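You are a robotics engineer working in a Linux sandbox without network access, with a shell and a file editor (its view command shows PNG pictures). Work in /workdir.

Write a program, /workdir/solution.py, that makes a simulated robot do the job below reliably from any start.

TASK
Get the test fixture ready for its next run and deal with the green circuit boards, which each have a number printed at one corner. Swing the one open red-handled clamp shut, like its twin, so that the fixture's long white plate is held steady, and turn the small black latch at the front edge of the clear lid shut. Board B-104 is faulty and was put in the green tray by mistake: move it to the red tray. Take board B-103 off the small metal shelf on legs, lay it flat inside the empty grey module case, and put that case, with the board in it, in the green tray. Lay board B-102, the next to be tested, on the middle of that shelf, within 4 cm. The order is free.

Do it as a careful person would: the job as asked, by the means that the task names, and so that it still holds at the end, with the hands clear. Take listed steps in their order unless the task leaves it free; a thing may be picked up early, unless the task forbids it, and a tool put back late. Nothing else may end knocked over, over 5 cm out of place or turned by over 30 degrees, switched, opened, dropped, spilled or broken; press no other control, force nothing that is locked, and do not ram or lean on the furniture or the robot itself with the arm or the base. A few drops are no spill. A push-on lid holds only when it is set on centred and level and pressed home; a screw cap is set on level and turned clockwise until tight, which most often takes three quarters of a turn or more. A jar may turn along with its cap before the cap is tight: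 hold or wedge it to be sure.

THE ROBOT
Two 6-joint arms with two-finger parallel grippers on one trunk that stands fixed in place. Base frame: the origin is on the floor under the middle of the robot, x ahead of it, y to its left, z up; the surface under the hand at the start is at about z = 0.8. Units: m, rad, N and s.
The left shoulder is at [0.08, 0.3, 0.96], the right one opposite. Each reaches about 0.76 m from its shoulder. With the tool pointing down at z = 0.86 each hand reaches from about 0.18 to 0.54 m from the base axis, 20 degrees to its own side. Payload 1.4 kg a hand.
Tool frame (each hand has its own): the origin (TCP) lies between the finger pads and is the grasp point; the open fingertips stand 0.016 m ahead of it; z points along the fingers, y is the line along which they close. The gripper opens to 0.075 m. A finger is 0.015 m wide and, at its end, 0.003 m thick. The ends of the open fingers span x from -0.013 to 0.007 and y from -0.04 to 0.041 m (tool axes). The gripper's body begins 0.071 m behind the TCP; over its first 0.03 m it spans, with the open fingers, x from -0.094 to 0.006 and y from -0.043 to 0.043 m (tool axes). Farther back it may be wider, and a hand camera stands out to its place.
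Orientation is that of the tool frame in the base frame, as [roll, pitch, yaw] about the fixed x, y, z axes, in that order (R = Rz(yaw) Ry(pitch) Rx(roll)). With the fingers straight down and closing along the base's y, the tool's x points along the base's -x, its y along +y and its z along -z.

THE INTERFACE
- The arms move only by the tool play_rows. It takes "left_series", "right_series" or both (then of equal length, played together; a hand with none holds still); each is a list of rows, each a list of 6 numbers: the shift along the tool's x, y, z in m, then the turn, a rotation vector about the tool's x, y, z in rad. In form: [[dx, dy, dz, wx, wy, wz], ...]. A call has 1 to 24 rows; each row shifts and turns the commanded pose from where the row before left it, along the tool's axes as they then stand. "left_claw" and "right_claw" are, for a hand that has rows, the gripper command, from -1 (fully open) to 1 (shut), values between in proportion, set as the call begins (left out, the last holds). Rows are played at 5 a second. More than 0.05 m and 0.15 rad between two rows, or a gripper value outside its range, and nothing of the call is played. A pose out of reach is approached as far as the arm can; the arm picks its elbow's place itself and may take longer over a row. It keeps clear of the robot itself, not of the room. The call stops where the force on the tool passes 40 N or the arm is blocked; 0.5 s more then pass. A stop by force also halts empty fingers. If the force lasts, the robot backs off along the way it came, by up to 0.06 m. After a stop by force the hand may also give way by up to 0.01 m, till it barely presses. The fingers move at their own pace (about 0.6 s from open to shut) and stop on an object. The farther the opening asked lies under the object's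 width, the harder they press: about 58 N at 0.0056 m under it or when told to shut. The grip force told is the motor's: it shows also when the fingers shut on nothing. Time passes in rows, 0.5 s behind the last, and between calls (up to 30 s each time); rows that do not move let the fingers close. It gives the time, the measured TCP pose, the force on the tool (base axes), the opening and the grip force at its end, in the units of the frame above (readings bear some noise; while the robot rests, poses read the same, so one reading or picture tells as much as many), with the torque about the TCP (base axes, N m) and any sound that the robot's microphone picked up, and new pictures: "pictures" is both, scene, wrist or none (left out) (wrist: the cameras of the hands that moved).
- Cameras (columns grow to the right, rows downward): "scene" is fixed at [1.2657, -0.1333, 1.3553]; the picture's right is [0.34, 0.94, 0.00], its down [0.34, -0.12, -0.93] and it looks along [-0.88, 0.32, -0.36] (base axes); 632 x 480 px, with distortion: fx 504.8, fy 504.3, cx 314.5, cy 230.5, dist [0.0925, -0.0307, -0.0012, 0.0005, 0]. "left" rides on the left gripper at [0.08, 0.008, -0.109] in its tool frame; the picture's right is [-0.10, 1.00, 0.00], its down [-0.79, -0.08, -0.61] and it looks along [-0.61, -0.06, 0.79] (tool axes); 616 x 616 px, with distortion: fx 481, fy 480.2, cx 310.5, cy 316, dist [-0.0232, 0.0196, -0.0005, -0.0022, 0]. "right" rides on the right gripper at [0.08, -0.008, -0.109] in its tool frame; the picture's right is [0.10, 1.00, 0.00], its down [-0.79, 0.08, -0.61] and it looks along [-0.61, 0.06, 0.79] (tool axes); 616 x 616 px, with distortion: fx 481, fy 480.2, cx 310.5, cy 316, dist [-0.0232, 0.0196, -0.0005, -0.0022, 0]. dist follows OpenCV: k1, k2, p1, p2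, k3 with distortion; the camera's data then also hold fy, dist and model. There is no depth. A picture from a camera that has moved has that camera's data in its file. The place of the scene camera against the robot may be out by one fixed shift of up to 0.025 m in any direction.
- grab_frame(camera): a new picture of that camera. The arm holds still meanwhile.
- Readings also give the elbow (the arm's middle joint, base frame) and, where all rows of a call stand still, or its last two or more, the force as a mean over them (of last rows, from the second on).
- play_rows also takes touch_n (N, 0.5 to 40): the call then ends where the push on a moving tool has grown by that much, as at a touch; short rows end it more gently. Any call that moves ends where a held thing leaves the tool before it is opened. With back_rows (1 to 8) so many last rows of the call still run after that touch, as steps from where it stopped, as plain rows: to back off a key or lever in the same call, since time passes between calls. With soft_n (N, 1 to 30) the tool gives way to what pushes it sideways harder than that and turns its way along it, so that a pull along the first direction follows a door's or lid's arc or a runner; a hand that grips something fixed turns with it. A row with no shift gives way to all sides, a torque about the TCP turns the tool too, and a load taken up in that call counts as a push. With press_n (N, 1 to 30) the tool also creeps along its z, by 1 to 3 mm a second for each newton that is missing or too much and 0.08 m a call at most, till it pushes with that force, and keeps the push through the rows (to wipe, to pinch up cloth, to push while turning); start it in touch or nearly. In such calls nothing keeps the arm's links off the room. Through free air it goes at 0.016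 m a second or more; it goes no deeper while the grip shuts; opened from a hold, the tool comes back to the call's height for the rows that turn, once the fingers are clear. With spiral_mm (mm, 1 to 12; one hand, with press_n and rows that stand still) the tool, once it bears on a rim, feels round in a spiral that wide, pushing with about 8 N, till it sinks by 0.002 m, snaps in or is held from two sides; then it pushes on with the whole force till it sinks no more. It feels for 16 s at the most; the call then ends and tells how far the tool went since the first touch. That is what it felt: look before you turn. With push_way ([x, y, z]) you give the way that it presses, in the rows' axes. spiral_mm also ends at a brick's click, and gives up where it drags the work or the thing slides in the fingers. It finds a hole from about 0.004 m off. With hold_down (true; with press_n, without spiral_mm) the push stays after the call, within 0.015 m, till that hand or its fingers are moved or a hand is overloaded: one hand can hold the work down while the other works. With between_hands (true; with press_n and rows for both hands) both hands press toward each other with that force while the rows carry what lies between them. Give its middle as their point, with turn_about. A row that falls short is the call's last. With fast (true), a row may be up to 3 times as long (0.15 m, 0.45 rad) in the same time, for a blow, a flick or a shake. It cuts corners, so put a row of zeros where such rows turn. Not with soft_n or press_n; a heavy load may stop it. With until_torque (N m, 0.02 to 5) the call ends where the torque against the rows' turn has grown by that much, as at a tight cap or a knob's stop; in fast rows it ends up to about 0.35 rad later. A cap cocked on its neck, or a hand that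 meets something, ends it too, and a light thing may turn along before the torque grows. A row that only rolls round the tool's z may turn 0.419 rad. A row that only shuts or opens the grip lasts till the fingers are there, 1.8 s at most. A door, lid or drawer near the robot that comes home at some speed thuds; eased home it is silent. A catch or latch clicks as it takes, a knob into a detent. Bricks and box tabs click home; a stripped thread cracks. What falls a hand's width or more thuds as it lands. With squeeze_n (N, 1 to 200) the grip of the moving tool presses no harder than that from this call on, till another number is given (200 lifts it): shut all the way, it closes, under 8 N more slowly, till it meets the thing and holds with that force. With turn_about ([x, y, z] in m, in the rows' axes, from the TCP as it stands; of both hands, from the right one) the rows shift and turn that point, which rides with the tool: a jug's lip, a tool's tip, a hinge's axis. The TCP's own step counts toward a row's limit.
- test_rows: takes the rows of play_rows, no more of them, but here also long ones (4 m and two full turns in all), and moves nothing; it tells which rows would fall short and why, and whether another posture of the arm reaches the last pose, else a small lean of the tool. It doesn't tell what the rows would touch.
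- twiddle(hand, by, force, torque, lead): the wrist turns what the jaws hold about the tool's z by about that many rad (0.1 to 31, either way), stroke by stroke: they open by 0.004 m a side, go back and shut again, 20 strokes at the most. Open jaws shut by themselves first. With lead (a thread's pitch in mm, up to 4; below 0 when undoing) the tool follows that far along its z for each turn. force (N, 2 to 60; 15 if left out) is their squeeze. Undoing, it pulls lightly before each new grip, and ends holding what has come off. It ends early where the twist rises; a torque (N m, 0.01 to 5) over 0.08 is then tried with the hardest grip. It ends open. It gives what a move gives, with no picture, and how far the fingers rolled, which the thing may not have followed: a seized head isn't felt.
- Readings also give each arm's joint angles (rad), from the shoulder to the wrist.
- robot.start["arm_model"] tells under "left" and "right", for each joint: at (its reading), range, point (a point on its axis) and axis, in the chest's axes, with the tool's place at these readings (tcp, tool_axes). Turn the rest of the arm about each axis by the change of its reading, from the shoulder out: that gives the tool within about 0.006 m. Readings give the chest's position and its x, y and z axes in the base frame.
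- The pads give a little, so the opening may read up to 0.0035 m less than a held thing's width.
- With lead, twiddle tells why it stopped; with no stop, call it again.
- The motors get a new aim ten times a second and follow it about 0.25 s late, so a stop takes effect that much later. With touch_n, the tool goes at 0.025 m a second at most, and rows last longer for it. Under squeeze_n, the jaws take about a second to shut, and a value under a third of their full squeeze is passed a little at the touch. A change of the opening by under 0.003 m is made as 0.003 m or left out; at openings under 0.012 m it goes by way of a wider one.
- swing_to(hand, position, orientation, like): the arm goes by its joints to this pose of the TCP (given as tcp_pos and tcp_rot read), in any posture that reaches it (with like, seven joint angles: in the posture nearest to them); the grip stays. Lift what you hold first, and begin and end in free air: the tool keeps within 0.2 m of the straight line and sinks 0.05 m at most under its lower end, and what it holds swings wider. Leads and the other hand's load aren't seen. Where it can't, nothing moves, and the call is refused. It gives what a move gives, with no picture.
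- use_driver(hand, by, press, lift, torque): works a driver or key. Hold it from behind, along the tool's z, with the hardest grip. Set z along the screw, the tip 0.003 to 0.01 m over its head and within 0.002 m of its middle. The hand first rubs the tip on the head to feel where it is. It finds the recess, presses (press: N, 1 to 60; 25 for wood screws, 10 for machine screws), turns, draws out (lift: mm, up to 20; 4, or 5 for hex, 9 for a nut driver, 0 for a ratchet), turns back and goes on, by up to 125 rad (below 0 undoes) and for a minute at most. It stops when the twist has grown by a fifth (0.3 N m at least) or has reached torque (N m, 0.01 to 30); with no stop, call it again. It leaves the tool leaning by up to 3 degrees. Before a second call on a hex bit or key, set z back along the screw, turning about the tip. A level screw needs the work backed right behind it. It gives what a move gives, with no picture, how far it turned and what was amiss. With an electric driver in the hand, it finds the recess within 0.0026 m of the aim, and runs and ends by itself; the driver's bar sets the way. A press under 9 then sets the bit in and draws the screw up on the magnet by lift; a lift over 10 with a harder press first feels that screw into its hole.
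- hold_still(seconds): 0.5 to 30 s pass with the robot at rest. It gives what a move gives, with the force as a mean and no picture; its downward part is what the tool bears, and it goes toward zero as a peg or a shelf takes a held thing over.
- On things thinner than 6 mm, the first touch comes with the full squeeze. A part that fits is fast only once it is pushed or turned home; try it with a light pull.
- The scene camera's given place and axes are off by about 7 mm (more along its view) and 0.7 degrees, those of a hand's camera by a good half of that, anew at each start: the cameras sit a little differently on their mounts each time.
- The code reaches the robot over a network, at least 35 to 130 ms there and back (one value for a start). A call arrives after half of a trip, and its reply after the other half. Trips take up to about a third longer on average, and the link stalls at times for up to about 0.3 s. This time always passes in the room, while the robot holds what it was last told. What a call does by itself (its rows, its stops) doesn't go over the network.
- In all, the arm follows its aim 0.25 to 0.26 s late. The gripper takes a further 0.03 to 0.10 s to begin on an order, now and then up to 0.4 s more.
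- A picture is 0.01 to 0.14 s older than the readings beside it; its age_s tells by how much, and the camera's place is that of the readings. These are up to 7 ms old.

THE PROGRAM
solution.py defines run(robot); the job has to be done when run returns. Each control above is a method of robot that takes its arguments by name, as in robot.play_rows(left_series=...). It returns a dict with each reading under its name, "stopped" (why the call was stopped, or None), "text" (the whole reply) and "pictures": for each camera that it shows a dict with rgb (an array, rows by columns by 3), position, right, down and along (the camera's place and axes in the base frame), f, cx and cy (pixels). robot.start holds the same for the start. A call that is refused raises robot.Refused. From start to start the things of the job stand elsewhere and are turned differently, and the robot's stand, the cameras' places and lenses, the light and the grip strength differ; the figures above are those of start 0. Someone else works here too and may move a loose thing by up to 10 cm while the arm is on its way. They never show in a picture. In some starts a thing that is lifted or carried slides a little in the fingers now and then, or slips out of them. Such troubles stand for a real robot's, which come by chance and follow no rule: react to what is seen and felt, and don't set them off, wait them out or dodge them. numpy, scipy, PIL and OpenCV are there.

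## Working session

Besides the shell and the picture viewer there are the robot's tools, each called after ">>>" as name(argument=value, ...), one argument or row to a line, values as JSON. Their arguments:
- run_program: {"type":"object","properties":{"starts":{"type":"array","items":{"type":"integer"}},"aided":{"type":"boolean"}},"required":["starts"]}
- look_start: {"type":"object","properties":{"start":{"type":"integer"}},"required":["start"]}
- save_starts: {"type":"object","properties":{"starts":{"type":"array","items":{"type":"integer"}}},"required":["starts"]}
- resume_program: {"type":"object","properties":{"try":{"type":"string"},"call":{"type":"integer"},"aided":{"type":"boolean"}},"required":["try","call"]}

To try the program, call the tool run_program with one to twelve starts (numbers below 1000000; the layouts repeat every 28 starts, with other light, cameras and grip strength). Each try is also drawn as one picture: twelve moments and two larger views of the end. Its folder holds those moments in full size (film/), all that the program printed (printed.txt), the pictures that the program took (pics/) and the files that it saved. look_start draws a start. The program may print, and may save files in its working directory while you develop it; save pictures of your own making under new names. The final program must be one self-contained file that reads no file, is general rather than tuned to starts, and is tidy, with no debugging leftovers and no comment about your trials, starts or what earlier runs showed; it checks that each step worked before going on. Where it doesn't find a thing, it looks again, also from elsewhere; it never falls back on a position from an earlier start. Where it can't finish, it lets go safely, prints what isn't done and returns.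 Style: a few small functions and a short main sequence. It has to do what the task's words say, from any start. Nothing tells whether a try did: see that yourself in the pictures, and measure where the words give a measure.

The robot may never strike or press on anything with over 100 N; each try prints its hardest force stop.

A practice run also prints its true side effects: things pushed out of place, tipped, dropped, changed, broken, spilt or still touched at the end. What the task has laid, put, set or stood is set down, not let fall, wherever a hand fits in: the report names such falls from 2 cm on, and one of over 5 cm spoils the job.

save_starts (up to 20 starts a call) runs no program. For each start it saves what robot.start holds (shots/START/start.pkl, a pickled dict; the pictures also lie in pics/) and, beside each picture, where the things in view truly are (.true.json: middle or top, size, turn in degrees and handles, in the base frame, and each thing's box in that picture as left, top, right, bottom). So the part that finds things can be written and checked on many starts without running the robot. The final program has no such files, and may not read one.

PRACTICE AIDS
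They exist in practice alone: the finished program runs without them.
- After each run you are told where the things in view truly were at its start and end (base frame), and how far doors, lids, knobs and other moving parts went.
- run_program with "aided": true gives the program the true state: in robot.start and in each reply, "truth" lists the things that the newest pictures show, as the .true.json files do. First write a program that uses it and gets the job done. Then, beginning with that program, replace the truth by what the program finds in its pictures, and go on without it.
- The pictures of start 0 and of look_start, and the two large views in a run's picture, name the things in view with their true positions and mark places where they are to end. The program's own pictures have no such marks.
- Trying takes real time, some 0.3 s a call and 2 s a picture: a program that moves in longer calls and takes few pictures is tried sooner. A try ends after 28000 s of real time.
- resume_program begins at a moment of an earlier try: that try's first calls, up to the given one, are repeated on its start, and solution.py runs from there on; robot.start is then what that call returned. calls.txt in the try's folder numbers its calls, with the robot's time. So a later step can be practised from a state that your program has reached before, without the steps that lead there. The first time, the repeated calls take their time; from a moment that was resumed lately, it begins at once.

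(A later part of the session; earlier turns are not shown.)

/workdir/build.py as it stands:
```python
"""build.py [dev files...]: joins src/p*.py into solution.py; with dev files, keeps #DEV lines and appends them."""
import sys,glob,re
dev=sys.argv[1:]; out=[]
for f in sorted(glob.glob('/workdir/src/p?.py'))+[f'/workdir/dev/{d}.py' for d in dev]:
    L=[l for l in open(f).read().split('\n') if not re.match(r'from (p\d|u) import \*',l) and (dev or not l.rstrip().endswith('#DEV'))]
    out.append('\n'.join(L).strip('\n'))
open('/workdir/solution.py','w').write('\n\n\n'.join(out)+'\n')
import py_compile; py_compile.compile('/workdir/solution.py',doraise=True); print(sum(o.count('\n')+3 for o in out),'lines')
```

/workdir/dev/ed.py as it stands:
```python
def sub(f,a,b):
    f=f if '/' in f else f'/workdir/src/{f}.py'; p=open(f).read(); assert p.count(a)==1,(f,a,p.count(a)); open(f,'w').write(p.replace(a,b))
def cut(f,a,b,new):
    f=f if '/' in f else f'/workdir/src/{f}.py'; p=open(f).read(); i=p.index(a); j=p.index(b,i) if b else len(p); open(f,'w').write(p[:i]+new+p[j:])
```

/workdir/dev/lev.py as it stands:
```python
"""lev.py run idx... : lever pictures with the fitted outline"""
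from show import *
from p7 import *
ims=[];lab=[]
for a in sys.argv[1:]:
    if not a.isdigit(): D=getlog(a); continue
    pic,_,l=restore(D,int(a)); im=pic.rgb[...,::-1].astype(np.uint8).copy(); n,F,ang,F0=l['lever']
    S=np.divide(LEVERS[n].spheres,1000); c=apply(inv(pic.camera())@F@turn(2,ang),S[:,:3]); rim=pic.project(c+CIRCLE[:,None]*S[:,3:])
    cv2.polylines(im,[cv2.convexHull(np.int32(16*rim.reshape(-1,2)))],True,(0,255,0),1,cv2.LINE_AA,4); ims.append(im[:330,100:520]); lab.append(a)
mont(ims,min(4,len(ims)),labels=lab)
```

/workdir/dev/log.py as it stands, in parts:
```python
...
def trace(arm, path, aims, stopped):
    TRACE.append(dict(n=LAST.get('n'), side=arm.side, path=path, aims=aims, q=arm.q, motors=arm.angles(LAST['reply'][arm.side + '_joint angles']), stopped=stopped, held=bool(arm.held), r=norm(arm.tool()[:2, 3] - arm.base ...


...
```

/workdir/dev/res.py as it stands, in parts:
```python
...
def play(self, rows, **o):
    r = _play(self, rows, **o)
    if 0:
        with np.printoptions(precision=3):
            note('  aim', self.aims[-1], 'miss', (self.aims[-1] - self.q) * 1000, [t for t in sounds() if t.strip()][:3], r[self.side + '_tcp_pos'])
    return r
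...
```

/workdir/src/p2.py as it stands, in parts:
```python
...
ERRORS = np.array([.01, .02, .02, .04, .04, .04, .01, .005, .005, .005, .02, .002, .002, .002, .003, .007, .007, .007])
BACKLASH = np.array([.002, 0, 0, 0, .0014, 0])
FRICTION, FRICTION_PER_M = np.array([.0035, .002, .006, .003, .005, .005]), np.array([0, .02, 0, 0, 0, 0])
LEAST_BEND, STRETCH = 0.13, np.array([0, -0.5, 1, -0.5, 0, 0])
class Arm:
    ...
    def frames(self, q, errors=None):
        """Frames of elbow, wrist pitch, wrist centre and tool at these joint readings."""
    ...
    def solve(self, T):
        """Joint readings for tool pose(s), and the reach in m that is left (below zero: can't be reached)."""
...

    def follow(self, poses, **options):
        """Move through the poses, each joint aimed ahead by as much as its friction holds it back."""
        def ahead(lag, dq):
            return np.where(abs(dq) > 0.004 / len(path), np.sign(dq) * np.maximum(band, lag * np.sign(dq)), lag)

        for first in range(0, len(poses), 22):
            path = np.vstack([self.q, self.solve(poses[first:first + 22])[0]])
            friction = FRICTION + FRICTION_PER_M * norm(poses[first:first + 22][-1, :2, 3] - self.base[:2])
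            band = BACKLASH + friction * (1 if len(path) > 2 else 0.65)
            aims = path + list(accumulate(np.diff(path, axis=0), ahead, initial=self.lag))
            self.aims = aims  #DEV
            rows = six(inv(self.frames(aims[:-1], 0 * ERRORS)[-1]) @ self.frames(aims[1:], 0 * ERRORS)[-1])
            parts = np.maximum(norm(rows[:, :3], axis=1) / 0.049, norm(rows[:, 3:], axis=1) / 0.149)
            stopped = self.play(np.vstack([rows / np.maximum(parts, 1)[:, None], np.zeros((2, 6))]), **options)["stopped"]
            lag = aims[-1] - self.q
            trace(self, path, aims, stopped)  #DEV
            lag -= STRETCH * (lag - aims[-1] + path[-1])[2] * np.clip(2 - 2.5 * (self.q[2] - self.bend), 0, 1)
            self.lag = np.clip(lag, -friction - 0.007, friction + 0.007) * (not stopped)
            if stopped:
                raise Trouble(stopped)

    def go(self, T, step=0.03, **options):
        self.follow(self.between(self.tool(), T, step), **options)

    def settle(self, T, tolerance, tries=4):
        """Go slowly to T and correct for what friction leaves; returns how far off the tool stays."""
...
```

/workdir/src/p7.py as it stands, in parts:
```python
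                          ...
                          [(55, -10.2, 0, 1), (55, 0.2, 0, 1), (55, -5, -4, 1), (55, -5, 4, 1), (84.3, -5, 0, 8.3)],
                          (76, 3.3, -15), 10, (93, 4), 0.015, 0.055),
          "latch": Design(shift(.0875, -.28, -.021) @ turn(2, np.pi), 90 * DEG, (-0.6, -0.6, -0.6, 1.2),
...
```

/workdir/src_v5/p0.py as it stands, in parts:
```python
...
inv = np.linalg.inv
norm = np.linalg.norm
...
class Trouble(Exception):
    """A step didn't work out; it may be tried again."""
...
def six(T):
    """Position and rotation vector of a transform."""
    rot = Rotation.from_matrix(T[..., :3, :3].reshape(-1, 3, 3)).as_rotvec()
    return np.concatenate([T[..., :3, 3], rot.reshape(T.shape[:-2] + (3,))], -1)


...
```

```bash
cd /workdir; for s in 143 148 163; do echo == $s; grep -E "lever clamp|stroke|lean|push option|settle|>>>" runs/026_start$s/notes.txt | sed 's/  */ /g; s/\[ /[/g' | awk '/push option/{f=1} /lever latch/{exit} f' | awk '/stroke|lean|settle/{split($0,a,/[][]/); printf "%s%s[%s]%s ", (p?"":"[" a[2] "]"), substr($2,1,2), a[4], ($2=="lean"&&$NF==1?"CLICK":""); p=1; next} {if(p)print ""; p=0; print substr($0,1,125)}' | grep -v "option.* 3[0-9]\.[0-9]* \["; done
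```

```text
== 143
[183] push option left 6.35 [-12. 84. 105. 11.5] [12.9 12.3 1.8 1.4] [7. 23.1 11.3] [2.9 1.8 2.9 6.1]
[191] lever clamp 0.642 58 [-5.2 -1.2 -4.1] #66 TRUE 58.0 err [-9.7 8.3 -3.9]
[191] push option left 7.22 [-12. 84. 105. 11.5] [13.6 8.1 1.3 0.9] [7. 23. 14.9] [2.9 1.7 7.4 10.6]
[195] lever clamp 0.574 58 [4.2 1.5 1.6] #67 TRUE 58.0 err [-5.5 9.7 -2.2]
[195] push option left 8.14 [-12. 84. 105. 11.5] [13. 4.6 1. 0.6] [6.9 23. 16.8] [2.9 1.7 10.7 13.9]
[197]se[0.6 -0.2 4.9] se[-0.1 -0.4 -1.3] st[-0.4 -2.5 1. ] st[6.6 -3.1 1.1] st[0.6 -1.6 0.4] st[0.1 -1.3 1.2] st[-2.1 -1.6 -0.3] st[11. -0.7 1.6] st[-4.3 -1.1 -0.9] st[-11.3 2.7 -1.9] le[5.1 -1.8 1.8] le[-9.5 -2.3 0.1] le[-3. -1.6 -0.4]CLICK se[-0.5 1.2 4.4] se[0.6 1.7 -5.1] se[0.9 1.5 1.7] 
[214] lever clamp 0.138 2 [-5.7 5. -29.2] #68 TRUE 1.8 err [-11.2 14.7 -31.4]
>>> clamp: it is not to be seen
[214] push option left 8.14 [-12. 84. 105. 11.5] [13. 4.6 1. 0.6] [6.9 23. 16.8] [2.9 1.7 10.7 13.9]
[220] lever clamp 0.689 2 [0.7 0.2 -5. ] #71 TRUE 1.8 err [-3.4 9.2 -4.7]
[220] push option left 11.1 [-12. 96. 60. 11.5] [1.5 1.1 1.1 0.7] [27.1 26. 25.1] [5.8 9.5 10.2 13.3]
[222] lever clamp 0.535 4 [4.8 -3.9 -0. ] #72 TRUE 1.8 err [1.4 5.4 -4.7]
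[222] push option left 15.7 [-12. 96. 60. 0.] [1.1 0.6 -0.5 -3.8] [23.4 22.7 22.7] [10.7 14.8 15. 15. ]
[224]se[-0.2 1.2 -1.9] se[0.3 -0.4 2.8] se[0.4 -0.5 -5.1] se[-0.1 -0.2 -9.4] st[-10.9 -2.2 0.2] st[8.1 0.6 -1.1] le[6.9 -1.3 -3. ] le[6.2 -3.3 -5. ] le[7.5 -6.1 -4.4] le[6. -8.9 -5.1] le[32. 5.7 -10.5] le[-7.6 0.3 -9.6] le[4.5 -2.5 -6.1] le[5.3 -3.3 -7.4] le[6.2 -4. -9. ] se[1.3 0.4 -12.7] se[0.3 1.6 0. ] 
[242] lever clamp 0.227 -4 [2.7 -4.4 -16.7] #73 TRUE 0.0 err [4.1 0.9 -21.4]
>>> clamp: it is not to be seen
[242] push option left 15.7 [-12. 96. 60. 0.] [1.1 0.6 -0.5 -3.8] [23.4 22.7 22.7] [10.7 14.8 15. 15. ]
[242] push option right 12.8 [6. 72. -105. 0.] [1. 1.4 1.6 1.8] [16.6 15.3 15.1] [18.2 14.2 13. 10.2]
[250] lever clamp 0.735 0 [-1.3 1.9 -0.7] #76 TRUE 0.0 err [-9. 3.3 -0.5]
[250] push option right 7.72 [0. 78. -90. 0.] [3.1 6.5 6.5 9.6] [11.9 8.3 8.3] [6. 6. 6. 6.]
[253] lever clamp 0.632 0 [-4.5 -3.4 2.3] #77 TRUE 0.0 err [-13.5 -0.1 1.8]
[253] push option right 6.04 [0. 78. -90. 0.] [8.2 11.5 11.5 14.6] [12. 8.3 8.3] [6. 6. 6. 6.]
[255]se[0.1 -2.1 2.7] se[2. -0.9 -1.7] se[-0.7 -1.3 -8.3] se[-0.1 2.4 12.8] st[-3.9 -0.3 0.5] st[-2.8 -0.3 0.5] le[-1.6 -3.6 -1.2] le[-1.4 -6.5 -1.3] le[-2.1 -9. -2.6] le[-1.7 -10.5 -3. ] le[0.1 -10.5 -3. ] le[0.5 -9.1 -2.4] le[-0.1 -9.1 -2.1] se[2.9 -12.6 0.1] se[2. -10.8 2. ] se[2.6 -8.5 -2.3] se[3.7 -7.4 -1.3] 
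[273] lever clamp 0.679 0 [1.1 0.9 0.6] #78 TRUE -0.0 err [-12.4 0.8 2.4]
[273] push option right 3.57 [36. 66. -45. 5.7] [34.3 63.4 81.6 81.6] [5. 15. 27.5] [7.7 4.4 0. 0. ]
[279] push option right 3.58 [36. 66. -45. 5.7] [33.6 62.7 81.7 81.7] [5. 15. 27.5] [7.7 4.3 0. 0. ]
[281] push option right 3.37 [36. 66. -45. 5.7] [32.7 61.8 81.7 81.7] [5. 15. 27.5] [7.7 4.4 0. 0. ]
[283]se[0.4 -3.4 -1. ] se[1.3 1. 1.2] se[1. -0.5 1.6] st[3.3 -2.5 -2.2] st[0.8 -3.1 -2.8] st[-1.3 -0.8 -1. ] st[2.2 -1.5 -1.9] st[-0.6 -1.9 -2. ] st[1.3 -2. -3.3] st[0.5 -2. -2.6] st[1.7 -2.8 -3.8] st[0.3 -2. -2.7] st[1.9 -2.6 -2.5] st[0.8 -2.9 -4.1] st[-0.5 -1.3 -5. ] le[-0.4 -5.1 -3.7] le[-2. -2.7 -5. ]CLICK se[-4.4 10.5 0.5] se[-3.1 3.5 -14.4] se[0.5 -1.2 -4.1] se[0.5 -0.6 0.5] se[-2.1 0.4 -3.2] se[-2. -2.3 -0.9] se[0.2 2.2 -0. ] se[0.2 1.3 0.9] se[-1.2 0.1 0.8] se[0.9 1.2 0.1] se[-0.3 0.2 0.8] 
>>> All done.
== 148
[186] push option left 4.16 [12. 78. -105. 0.] [18. 16.5 11.3 10.4] [11.3 27.3 15.8] [6.4 4.2 2.3 2.3]
[193] lever clamp 0.694 58 [2.2 -2.2 -0.4] #62 TRUE 58.0 err [-6.3 -5.2 0.3]
[193] push option left 4.28 [12. 78. -105. 0.] [16.2 14.6 9.4 8.5] [11.3 27.3 15.9] [6.4 4.2 2.3 2.3]
[196] lever clamp 0.58 58 [-1.2 -2.1 -0. ] #63 TRUE 58.0 err [-7.5 -7.3 0.3]
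[196] push option left 3.8 [12. 78. -105. 0.] [17.3 15.6 10.3 9.4] [11.3 27.4 16. ] [6.4 4.2 2.2 2.2]
[198]se[-0.1 -2.3 0.4] se[0.8 -1.6 -0.8] st[2.4 3.4 -0.1] st[10.6 -1.1 -0.7] st[-1.3 2.6 -1.1] st[2.7 0.4 -1.1] st[-13.6 0.4 0.9] st[-9.4 -1.4 0.5] st[-0.1 2.8 -0.3] st[2.1 -6.5 -0.1] le[2.3 -9.6 1.3] le[1.3 -9.5 2. ]CLICK se[-1.1 -7. -0.1] se[-1.7 -6.1 -0.8] se[-0.1 -3.3 1.4] se[0.8 -0.8 4.2] 
[215] lever clamp 0.613 0 [-4.6 5. 3.7] #64 TRUE -0.0 err [-12.1 -2.3 4. ]
[215] push option right 3.23 [30. 66. -30. 0.] [38.2 61.6 75.3 75.3] [5. 16.4 27.9] [7.4 0.4 0. 0. ]
[224] push option right 3.04 [30. 66. -30. 0.] [36.6 60.1 73.8 73.8] [5. 16.4 27.9] [7.4 0.4 0. 0. ]
[227] push option right 2.89 [30. 66. -30. 0.] [36.5 59.9 73.6 73.6] [5. 16.4 27.9] [7.4 0.4 0. 0. ]
[229]se[0.1 -0. 3.6] se[-0.1 0.2 -0.7] st[1.2 -1.1 -2.3] st[1.3 -1. -2.3] st[0.2 -0.5 -2.4] st[0.6 0.8 -2.7] st[0.7 -0.7 -2.6] st[0.5 -2.5 -2.3] st[2.3 -2.8 -2.9] st[0.8 -2.3 -3. ] st[2.7 -2.6 -3.1] st[0.3 -1.4 -3.6] st[0.5 -1.1 -4. ] st[0.3 -0.1 -2.6] se[-5.2 4.7 -2.8] se[-4.5 2.9 -8. ] se[0.1 0.5 1.6] se[-3.5 -1. -0.1] se[0.2 0.3 -1.5] se[-0.2 -1.6 1. ] se[0.1 -1.5 1. ] se[0.6 0.1 -1.7] se[1.1 1.2 -0.1] se[1.5 0.4 0.7] 
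>>> All done.
== 163
[181] push option left 3.53 [-18. 84. 90. 11.5] [20.4 18.9 13.7 11.6] [17.5 24.5 11.6] [4.3 2.6 0.1 0.1]
[189] lever clamp 0.708 58 [-2.5 0.4 -0.5] #64 TRUE 58.0 err [2.3 4.1 0.5]
[189] push option left 2.98 [-18. 84. 90. 11.5] [23.4 21.9 16.6 14.4] [17.3 24.2 11.7] [4.3 2.6 0.1 0.1]
[193] lever clamp 0.582 58 [3.8 2.1 0.3] #65 TRUE 58.0 err [6.1 6.1 0.8]
[193] push option left 3.11 [-18. 84. 90. 11.5] [20.1 18.7 13.6 11.5] [17.8 24.7 11.4] [4.3 2.7 0.1 0.1]
[195]se[-0.5 2.1 0.1] se[0.3 -0.6 0.2] st[-0.8 -1.1 0.6] st[7.2 -2.3 -1.3] st[1.8 -0.1 -0.3] st[0. -0. 0.1] st[-6.2 -2.6 3. ] st[-11.8 -3.4 3.1] st[-12.6 -3.8 1.8] st[-5.6 -5.1 1.8] le[-4.6 -5.7 2.7]CLICK se[-1.6 -5.7 -4.2] se[-2. -3.2 -6.8] se[-0.3 0.2 1.5] 
[210] lever clamp 0.62 2 [0.6 2.4 1.9] #66 TRUE -0.0 err [6.6 8.5 2.7]
[210] push option right 3.01 [36. 60. -30. 0.] [44.6 63.9 82.3 82.3] [5. 15. 27.4] [7.5 4. 0. 0. ]
[218] push option right 2.87 [36. 60. -30. 0.] [42.9 62.4 80.8 80.8] [4.9 15. 27.4] [7.4 3.9 0. 0. ]
[221] push option right 2.69 [36. 60. -30. 0.] [42. 61.4 79.9 79.9] [4.9 15. 27.4] [7.4 3.9 0. 0. ]
[223]se[-0.4 -2.4 2.1] se[2.5 -0.2 4.3] se[0.3 -0.1 -0.3] st[0.5 -3. -0.8] st[1.2 -1.5 -2.4] st[0.9 -1.4 -3. ] st[3. -1.1 -1.9] st[1.4 -0.7 -3.5] st[2.5 -0.9 -3.2] st[-0.3 -1.9 -4.8] st[2.2 -1.7 -3.7] st[1.2 -1.7 -4. ] st[1.8 -3.7 -3.9] st[1.1 -3.1 -5.8] st[0.8 -4. -4.9] le[0.8 -4.8 -4.4]CLICK se[-1.1 8.5 3.2] se[-4.4 4.4 -8.3] se[-6. 2.6 -9.9] se[-2.2 0.3 -3. ] se[0.2 -0.4 -0. ] se[0.6 -0.7 1.5] se[-0. -0. 1.] se[1.2 1.8 -1.3] se[-1.4 0.8 -2. ] se[-1.1 -0.1 -0.3] se[1.4 0.4 -0.3] 
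>>> All done.
```

```bash
cd /workdir; PYTHONPATH=dev python3 - <<'E'
from ed import *
cut('p2','    def follow(','    def go(','''    def follow(self, poses, **options):
        """Move through the poses, each joint aimed ahead by as much as its friction holds it back.

        Near full stretch the pitch joints jerk and stop anywhere within their friction, so they get no lead and are corrected gently.
        """
        def ahead(lag, dq):
            return np.where(abs(dq) > 0.004 / len(path), np.sign(dq) * np.maximum(band, lag * np.sign(dq)), lag)

        for first in range(0, len(poses), 22):
            path = np.vstack([self.q, self.solve(poses[first:first + 22])[0]])
            friction = FRICTION + FRICTION_PER_M * norm(poses[first:first + 22][-1, :2, 3] - self.base[:2])
            band, most = BACKLASH + friction * (1 if len(path) > 2 else 0.65), friction + 0.007
            jerky = np.outer(path[:, 2] - self.bend < 0.4, STRETCH) != 0
            aims = path + ~jerky * list(accumulate(np.diff(path, axis=0), ahead, initial=self.lag.clip(-most, most)))
            aims[0] = self.q + self.lag
            rows = six(inv(self.frames(aims[:-1], 0 * ERRORS)[-1]) @ self.frames(aims[1:], 0 * ERRORS)[-1])
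            parts = np.maximum(norm(rows[:, :3], axis=1) / 0.049, norm(rows[:, 3:], axis=1) / 0.149)
            stopped = self.play(np.vstack([rows / np.maximum(parts, 1)[:, None], np.zeros((2, 6))]), **options)["stopped"]
            trace(self, path, aims, stopped)  #DEV
            lag = (aims[-1] - self.q) * (not stopped)
            self.lag = np.where(jerky[-1], 0.6 * lag + 0.4 * lag[2] * STRETCH, lag.clip(-most, most))
            if stopped:
                raise Trouble(stopped)

''')
sub('p7',"(76, 3.3, -15), 10,","(73, 3.3, -15), 13,")
E
python3 build.py log res; ./py dev/lev.py 026_start143 67 68 72 73; cat > /tmp/lv.sh <<'E'
lv(){ grep -E "lever|stroke|lean|push option|settle|>>>" /workdir/runs/$1/notes.txt | sed 's/  */ /g; s/\[ /[/g' | awk -v stop="${2:-lever latch}" '/push option/{f=1} $0~stop{exit} f' | awk '/stroke|lean|settle/{split($0,a,/[][]/); printf "%s%s[%s]%s ", (p?"":"[" a[2] "]"), substr($2,1,2), a[4], ($2!="settle"&&$NF==1?"CLICK":""); p=1; next} {if(p)print ""; p=0; print substr($0,1,125)}' | grep -v "option.* 3[0-9]\.[0-9]* \[" | sed -E 's/(-?[0-9]+)\.[0-9]?([] ])/\1\2/g'; }
E
```

```text
1449 lines
```

View /workdir/v/a.png

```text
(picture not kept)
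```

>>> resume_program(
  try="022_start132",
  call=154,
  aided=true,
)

```text
start 132: the program ran to its end; ended at 575 s after 159 calls; force stops 0; side effects: none; picture: runs/027_start132/film.png
truly, at the start (base frame, m): console-side clamp lever middle [0.78, 0.091, 0.932], turned to 58.0 degrees (shut 0.0, open 58.0); lid latch middle [0.677, -0.366, 0.936], turned to 90.0 degrees (shut 0.0, open 90.0); circuit board middle [0.4, -0.33, 0.813], turned 90.0 degrees; circuit board middle [0.566, -0.064, 0.97], turned 128.0 degrees; grey module case middle [0.425, -0.153, 0.807], turned -62.0 degrees; green tray top [0.4, -0.33, 0.803], turned 90.0 degrees; circuit board middle [0.277, -0.139, 0.809], turned -101.0 degrees; pick-off shelf top [0.59, -0.074, 0.961], turned 90.0 degrees; pass tray middle [0.4, -0.33, 0.811], turned 90.0 degrees; emergency stop button middle [0.51, 0.335, 0.886], slid to 0.0 (shut 0.0, open 0.008); flash button middle [0.502, 0.248, 0.835], slid to -0.0 (shut 0.0, open 0.004); programming plug middle [0.5, 0.195, 0.847], turned 90.0 degrees; reset button middle [0.505, 0.425, 0.867], slid to -0.0 (shut 0.0, open 0.004); start button middle [0.505, 0.465, 0.867], slid to -0.0 (shut 0.0, open 0.004); reject tray middle [0.34, 0.106, 0.811], turned -112.0 degrees; module cover middle [0.32, 0.5, 0.818], turned 90.0 degrees
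truly, at the end (base frame, m): console-side clamp lever middle [0.78, 0.045, 0.955], turned to 1.9 degrees (shut 0.0, open 58.0); lid latch middle [0.677, -0.366, 0.936], turned to 90.0 degrees (shut 0.0, open 90.0); circuit board middle [0.335, 0.111, 0.813], turned 157.0 degrees; circuit board middle [0.396, -0.332, 0.815], turned 0.0 degrees; grey module case middle [0.403, -0.331, 0.811], turned -90.0 degrees; green tray top [0.4, -0.33, 0.803], turned 90.0 degrees; circuit board middle [0.277, -0.139, 0.809], turned -101.0 degrees; pick-off shelf top [0.59, -0.074, 0.961], turned 90.0 degrees; programming lead middle [0.622, 0.123, 0.813]; module cover middle [0.57, 0.085, 0.818], turned 93.0 degrees; electronics module middle [0.562, 0.085, 0.81], turned 93.0 degrees; console-side clamp arm middle [0.78, 0.023, 0.915], turned to 0.2 degrees (shut 0.0, open 90.0); programming plug middle [0.5, 0.195, 0.847], turned 90.0 degrees; flash button middle [0.502, 0.248, 0.835], slid to -0.0 (shut 0.0, open 0.004); emergency stop button middle [0.51, 0.335, 0.886], slid to 0.0 (shut 0.0, open 0.008); pass tray middle [0.4, -0.33, 0.811], turned 90.0 degrees
truly, parts that move: console-side clamp lever turns from 0 (shut) to 58 (open) degrees: 58 at the start, 1.9 to 58 on the way, 1.9 at the end; lid latch turns from 0 (shut) to 90 (open) degrees: 90 at the start, 90 to 90 on the way, 90 at the end; emergency stop button slides from 0 (shut) to 8 (open) mm: 0 at the start, 0 to 0 on the way, 0 at the end; flash button slides from 0 (shut) to 4 (open) mm: -0 at the start, -0 to -0 on the way, -0 at the end; reset button slides from 0 (shut) to 4 (open) mm: -0 at the start, -0 to -0 on the way, -0 at the end; start button slides from 0 (shut) to 4 (open) mm: -0 at the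 start, -0 to -0 on the way, -0 at the end; console-side clamp arm turns from 0 (shut) to 90 (open) degrees: 88 at the start, 0.2 to 88 on the way, 0.2 at the end; air regulator knob turns from 0 (shut) to 270 (open) degrees: 225 at the start, 225 to 225 on the way, 225 at the end
clamp: stopped in row 8 (left hand): the arm was blocked; the commanded pose is now the measured one
clamp: it is not to be seen
clamp: it is not to be seen
clamp: it is not to be seen
clamp: it is not to be seen
clamp: stopped in row 8 (left hand): the arm was blocked; the commanded pose is now the measured one
clamp: stopped in row 6 (left hand): the arm was blocked; the commanded pose is now the measured one
clamp: stopped in row 8 (left hand): the arm was blocked; the commanded pose is now the measured one
False
```

```bash
. /tmp/lv.sh; lv 027_start132 | head -30
```

```text
[1] push option left 3.77 [18 84 -105 11] [18 17 10 7] [18 30 7] [9 3 0 0]
[7] lever clamp 0.662 58 [-1 -0 -5] #2 TRUE 58 err [21 -4 -5]
[7] push option left 6 [18 84 -105 5] [18 12 1 1] [11 24 5] [5 2 2 4]
[10] lever clamp 0.412 58 [-0 -3 -2] #3 TRUE 58 err [21 -8 -8 ]
[10] push option left 6.16 [18 78 -105 0] [18 9 1 1] [11 25 13] [5 3 7 10]
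[12]se[0 -0 -0] st[6 0 0] st[6 -1 0] st[4 -3 0 ] st[9 -4 2] st[9 -2 1] st[1 1 0] st[-11 2 -1] st[-5 2 -0] le[-1 0 0] le[-2 0 -0] le[-3 0 0] le[-7 2 -1] le[15 1 -0] le[-5 0 -0] le[-2 0 0 ] le[-10 -0 -0] le[4 -0 -0] se[0 -2 11] se[0 1 -4] se[0 0 -12] se[-0 -1 16] 
>>> clamp: stopped in row 8 (left hand): the arm was blocked; the commanded pose is now the measured one
[34] push option left 6.15 [18 78 -105 0] [18 9 1 1] [11 25 13] [5 3 7 10]
[40] lever clamp 0.651 14 [1 3 -6] #6 TRUE 14 err [25 -2 -6]
[40] push option left 6.24 [-12 96 60 5] [8 4 2 1] [25 23 15] [1 1 2 4]
[42] lever clamp 0.637 12 [4 2 0] #7 TRUE 14 err [29 -0 -5]
[42] push option left 7.86 [-12 96 60 5] [4 1 1 1] [26 21 15] [1 2 5 7]
[44]se[0 -1 -40 ] se[-0 -2 4] se[-0 -2 6] se[-0 -2 1] st[14 1 0] st[-11 2 0] st[-15 1 -1] le[4 4 -0] le[-3 -1 1] le[-1 1 0 ] le[11 1 0] le[-2 1 -0] le[0 1 -0] le[5 1 0] le[12 1 0] le[-8 -0 0 ] se[0 0 7] se[-0 0 6] se[-0 0 2] 
[64] lever clamp 0.001 0 [-0 -0 0] #8 TRUE 14 err [29 -0 -5]
>>> clamp: it is not to be seen
[64] push option left 7.87 [-12 96 60 5] [4 1 1 1] [26 21 15] [1 2 5 7]
[70] lever clamp 0.00531 4 [-0 -1 -0] #11 TRUE 14 err [23 -7 -0]
>>> clamp: it is not to be seen
[70] push option left 6.13 [-12 96 60 0] [8 4 2 1] [21 21 15] [1 1 1 3]
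[76] lever clamp 0.619 14 [2 1 -7] #14 TRUE 14 err [26 -5 -7]
[76] push option left 7 [-12 96 60 5] [6 2 1 1] [26 23 15] [1 1 4 6]
[78] lever clamp 0.634 14 [0 0 0] #15 TRUE 14 err [26 -5 -7]
[78] push option left 7.01 [-12 96 60 0] [6 2 1 1] [20 22 15] [1 1 4 6]
[80]se[0 -0 -14] se[0 0 -0] st[0 0 -0] st[15 2 -0] st[0 0 -0] le[-4 1 0] le[3 -0 1] le[-6 0 0] le[-4 0 0] le[-16 -0 -1 ] le[-2 1 0] le[8 1 -0] le[-3 1 -0] le[-9 0 0] se[-0 -0 7] se[-1 -0 11] se[0 0 3] 
[98] lever clamp 0.001 4 [0 0 0] #16 TRUE 9 err [26 -5 -7]
>>> clamp: it is not to be seen
[98] push option left 7.02 [-12 96 60 0] [6 2 1 1] [20 22 15] [1 1 4 6]
[104] lever clamp 0.00577 58 [-0 -0 1] #19 TRUE 9 err [22 -8 1 ]
>>> clamp: it is not to be seen
[104] push option left 5.79 [-12 96 60 0] [9 5 2 1] [20 22 15] [1 1 1 3]
```

```bash
cd /workdir && ls && wc -l src/*.py && cat build.py && cat src/p7.py src/p8.py
```

```text
__pycache__
build.py
dev
pics
py
runs
shots
solution.py
src
src_v1
src_v2
src_v3
src_v4
src_v5
start0
tbl.py
v
   63 src/p0.py
  230 src/p1.py
  157 src/p2.py
  136 src/p3.py
  105 src/p4.py
  154 src/p5.py
  270 src/p6.py
  157 src/p7.py
   33 src/p8.py
 1305 total
"""build.py [dev files...]: joins src/p*.py into solution.py; with dev files, keeps #DEV lines and appends them."""
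import sys,glob,re
dev=sys.argv[1:]; out=[]
for f in sorted(glob.glob('/workdir/src/p?.py'))+[f'/workdir/dev/{d}.py' for d in dev]:
    L=[l for l in open(f).read().split('\n') if not re.match(r'from (p\d|u) import \*',l) and (dev or not l.rstrip().endswith('#DEV'))]
    out.append('\n'.join(L).strip('\n'))
open('/workdir/solution.py','w').write('\n\n\n'.join(out)+'\n')
import py_compile; py_compile.compile('/workdir/solution.py',doraise=True); print(sum(o.count('\n')+3 for o in out),'lines')
from p6 import *

Design = namedtuple("Design", "frame open key spheres contact flare corner surplus lean")
LEVERS = {"clamp": Design(shift(.19, .131, -.061) @ turn(1, -90 * DEG), 58 * DEG, (4, -4, 0, 0),
                          [(55, -10.2, 0, 1), (55, 0.2, 0, 1), (55, -5, -4, 1), (55, -5, 4, 1), (84.3, -5, 0, 8.3)],
                          (73, 3.3, -15), 13, (93, 4), 0.015, 0.055),
          "latch": Design(shift(.0875, -.28, -.021) @ turn(2, np.pi), 90 * DEG, (-0.6, -0.6, -0.6, 1.2),
                          [(x, y, z, 2.2) for x in (-3.6, 20.3) for y in (-.5, .5) for z in (-3.3, 3.3)],
                          (18, 2.7, -5), 0, (23, 5.5), 0, 0.02)}
CIRCLE = turn(2, np.arange(0, 360, 15) * DEG)[:, :3, 0]
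GAP = 0.008


def outline_kernel(points):
    """A filter for the contrast across the hull of points (px from its middle)."""
    mask = cv2.fillConvexPoly(np.zeros((483, 483), np.float32), cv2.convexHull(np.int32(48 * points + 16 * 241)), 1, shift=4)
    mask = cv2.resize(mask, (161, 161), interpolation=cv2.INTER_AREA)
    kernel = mask - cv2.GaussianBlur(mask, (0, 0), 3)
    return 2 * kernel / abs(kernel).sum()


class Lever:
    """A handle that turns about its frame's z axis and is shut at the angle zero."""

    def __init__(self, world, name):
        self.world, self.name, self.design = world, name, LEVERS[name]
        self.angle, self.pushed, self.watcher, self.blocked = self.design.open, False, None, []

    @property
    def frame(self):
        return self.world.station() @ self.design.frame

    def match(self, pic, slack):
        """Score, angle and shift (camera frame) that lay the grip's outline best on the picture."""
        key = np.clip(pic.rgb / pic.white @ self.design.key[:3] + self.design.key[3], 0, 1).astype(np.float32)
        spheres, found = np.divide(self.design.spheres, 1000), []
        angles, twists = (np.arange(-4 * DEG, self.design.open + 0.1, 2 * DEG), [0]) if self.pushed else ([self.angle], (-0.06, 0, 0.06))
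        for angle, twist in product(angles, twists):
            centres = apply(inv(pic.camera()) @ self.frame @ turn(2, angle), spheres[:, :3])
            middle = centres.mean(0)
            window = cv2.getRectSubPix(key, (301, 301), tuple(pic.project(middle)))
            aside = np.moveaxis(np.mgrid[-70:71, -70:71][::-1], 0, -1) / np.diag(pic.K)[:2] * middle[2]
            for depth in np.linspace(-1.5, 1.5, 13) * slack:
                away = middle / norm(middle) * depth
                rim = pic.project(centres + away + CIRCLE[:, None] * spheres[:, 3:]).reshape(-1, 2) - pic.project(middle)
                score = cv2.matchTemplate(window, outline_kernel(rim @ turn(2, twist)[:2, :2]), cv2.TM_CCORR) - 0.015 * ((aside ** 2).sum(2) + depth ** 2) / slack ** 2
                found.append((score.max(), angle, away + (*aside.reshape(-1, 2)[score.argmax()], 0)))
        return max(found, key=lambda f: f[0])

    def measure(self, arm):
        """Take a picture, and correct the lever's angle and the station's place, as this arm finds it."""
        pic = arm.picture()
        score, angle, offset = self.match(pic, 0.005 if arm is self.watcher else 0.01)
        note("lever", self.name, score, angle / DEG, pic.camera()[:3, :3] @ offset * 1000, lever_truth(self, pic, angle, offset))  #DEV
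        if score < 0.25:
            raise Trouble("it is not to be seen")
        self.world.drift = self.world.drift + pic.camera()[:3, :3] @ offset
        self.angle, self.watcher = max(angle, 0), arm

    def pushing(self, arm, stances, angles, gap=0.):
        """For each stance and angle: the tool pose with the shut fingers a gap behind the grip, and how flawed (m) the touch is.

        A stance is the tool's azimuth, tilt and roll at the stop, and how much less it tilts for each radian that the lever is open.
        """
        (azimuth, tilt, roll, easing), angles = np.moveaxis(stances[..., None], -2, 0), np.array(angles)
        frames, (x, y, z), (end, top) = self.frame @ turn(2, angles), self.design.contact, self.design.corner
        local = at((0, 0, 0), inv(frames) @ aim(azimuth, tilt - easing * angles, roll))
        finger = np.array(finger_points(0))[:, :3] - (0, 0, 16)
        points, tip = apply(local, finger), finger[:, 2] == 0
        x, z = x + self.design.flare * np.sin(angles), z - points[..., tip, 2].min(-1)
        lead = np.where((points[..., 0] < end - x[:, None]) & (points[..., 2] < top - z[..., None]) | tip, points[..., 1], np.inf).min(-1)
        level = frames[:, :3, 1] * (1, 1, 0)
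        behind = pose(level * (gap / (level ** 2).sum(1))[:, None])
        poses = behind @ frames @ at(np.stack([x + 0 * z, y - lead, z], -1) / 1000, local) @ shift(z=-0.016)
        short = np.clip(0.002 - arm.solve(poses)[1], 0, self.design.surplus)
        return pose(short[..., None] * self.frame[:3, 2]) @ poses, short + (points[..., tip, 1].min(-1) - lead) / 1000

    def behind(self, arm, stance, angle, gap=GAP):
        return self.pushing(arm, stance, [angle], gap)[0][0]


def drawn_back(T):
    return T @ shift(-0.015, 0, -0.07)


def plan_push(lever, arms):
    """The arm and stance that push the lever best, and the angle as far as which they reach."""
    grid = np.array(list(product(np.arange(-42, 43, 6) * DEG, np.arange(30, 97, 6) * DEG, np.arange(-105, 106, 15) * DEG, (0, 0.1, 0.2))))
    angles, world, options = np.linspace(lever.angle, 0, 6), lever.world, []
    for arm in arms:
        stances = grid + (bearing(arm, lever.frame[:3, 3]), 0, 0, 0)
        poses, flaw = lever.pushing(arm, stances, np.r_[angles[0], angles, 0], np.r_[GAP, 0 * angles, -lever.design.surplus / 2])
        (q, reach), room = arm.solve(poses), world.obstacles(arm, lever.name).room(arm, poses, 0, sag=0.008)
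        fine = np.logical_and.accumulate((room > 0.001) & (world.obstacles(arm).room(arm, drawn_back(poses[:, :1]), 0) > MARGIN), 1)
        cost = np.where(fine, 0.08 / (reach.clip(0) + 0.008) + 0.02 / np.minimum(room, 0.02) + 350 * flaw, 35).mean(1)
        cost += 3 * poses[:, -1, :3, 2] @ lever.frame[:3, 2] + 0.2 * norm(q[:, 0] - arm.q, axis=1)
        cost += sum(2 * (norm(stances - stance, axis=1) < 0.4) for stance in lever.blocked)
        best = cost.argmin()
        note("push option", arm.side, cost[best], grid[best] / DEG, reach[best, [0, 3, 6, 7]] * 1000, np.maximum(room[best, [0, 3, 6]] * 1000, -99), flaw[best, [0, 3, 6, 7]] * 1000)  #DEV
        options.append((cost[best], arm, stances[best], angles[fine[best, 1:-1]]))
    _, arm, stance, reached = min(options, key=lambda option: option[0])
    if len(reached) < 2:
        raise Trouble("it is out of reach")
    return arm, stance, reached[-1]


def push(arm, lever, stance, end):
    """Lead the shut fingers along the lever's arc and, at its stop, lean on it; counts a click as two signs that it is home, a firm stop as one."""
    clicks, lean, way = arm.clicks, 0, -lever.frame[:3, 1]
    for T in lever.pushing(arm, stance, np.linspace(lever.angle, end, 2 + int((lever.angle - end) / 0.15)))[0]:
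        arm.go(T, 0.006)
        note("stroke", (T - arm.tool())[:3, 3] @ lever.frame[:3, :3] * 1000, arm.clicks - clicks)  #DEV
        if (T - arm.tool())[:3, 3] @ way > 0.016:
            lever.blocked.append(stance)
            raise Trouble("something holds the hand back")
    for gap in () if end else (-0.004, -0.008, -0.011, *[-0.014] * 6):
        if arm.clicks == clicks and lean < lever.design.lean:
            T = lever.behind(arm, stance, 0, gap)
            arm.go(T, 0.006)
            lean += max((T - arm.tool())[:3, 3] @ way, 0)
            note("lean", (T - arm.tool())[:3, 3] @ lever.frame[:3, :3] * 1000, lean * 1000, LAST['reply'][arm.side + '_wrist_force'] @ lever.frame[:3, :3], arm.clicks - clicks)  #DEV
    arm.settle(lever.behind(arm, stance, end), 0.004)
    return 2 * (arm.clicks > clicks) + (lean > lever.design.lean)


def shut(world, name):
    """Push a lever until it is heard or felt, and also seen, to be at its stop."""
    lever, signs, done = Lever(world, name), 0, False
    for attempt in range(8):
        try:
            arm = plan_push(lever, world.arms)[0]
            if arm is not lever.watcher:
                world.calibrate_on_shelf(arm)
                grip = apply(lever.frame @ turn(2, lever.angle), np.divide(lever.design.contact, 1000))
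                world.travel(arm, best_view(arm, grip, 0.25, world.obstacles(arm), 0.5 * (attempt % 3 - 1) * (attempt > 0))[1])
                lever.measure(arm)
            stance = plan_push(lever, [arm])[1]
            arm.open_to(0)
            world.travel(arm, drawn_back(lever.behind(arm, stance, lever.angle)))
            lever.measure(arm)
            _, stance, end = plan_push(lever, [arm])
            world.travel(arm, drawn_back(lever.behind(arm, stance, lever.angle)))
            arm.settle(lever.behind(arm, stance, lever.angle), 0.002)
            lever.pushed = True
            try:
                signs += push(arm, lever, stance, end)
            finally:
                arm.go(drawn_back(arm.tool()), 0.012)
            lever.measure(arm)
            done = signs >= 2 and lever.angle < (3 if attempt < 3 else 7) * DEG
        except Trouble as trouble:
            print(f"{name}: {trouble}")
            lever.watcher = None
        if done:
            break
    world.drift = np.zeros(3)
    return done
from p7 import *


def get_bearings(world):
    for shifted in (0, 9, -9, 4):
        try:
            world.survey(shifted)
            note({n: t.pose[:3, 3] * 1000 for n, t in world.things.items()})  #DEV
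            return True
        except Trouble as trouble:
            print(trouble)
    return False


def sort_boards(world):
    """See to B-104, B-103 and the case; what is seen to be in its place stays untouched."""
    world.seen = {}
    rejected, filled = bring(world, "B-104", "red tray", TRAY_FLOOR @ YAWS, 0.03), fill_case(world)
    return {"B-104 in the red tray": rejected, "B-103 in the case": filled, "the case in the green tray": rejected and filled and stow_case(world)}


def run(robot):
    world = World(robot)
    if not get_bearings(world):
        return print("Not done: the whole job.")
    ready_case(world)
    sort_boards(world)
    done = {f"the {name} shut": shut(world, name) for name in LEVERS}
    done.update(sort_boards(world))
    done["B-102 on the shelf"] = done["B-103 in the case"] and bring(world, "B-102", "shelf", YAWS, 0.02)
    with suppress(Trouble):
        world.travel(world.busy[0], home(world.busy[0]))
    print("All done." if all(done.values()) else "Not done: " + ", ".join(step for step in done if not done[step]) + ".")
```

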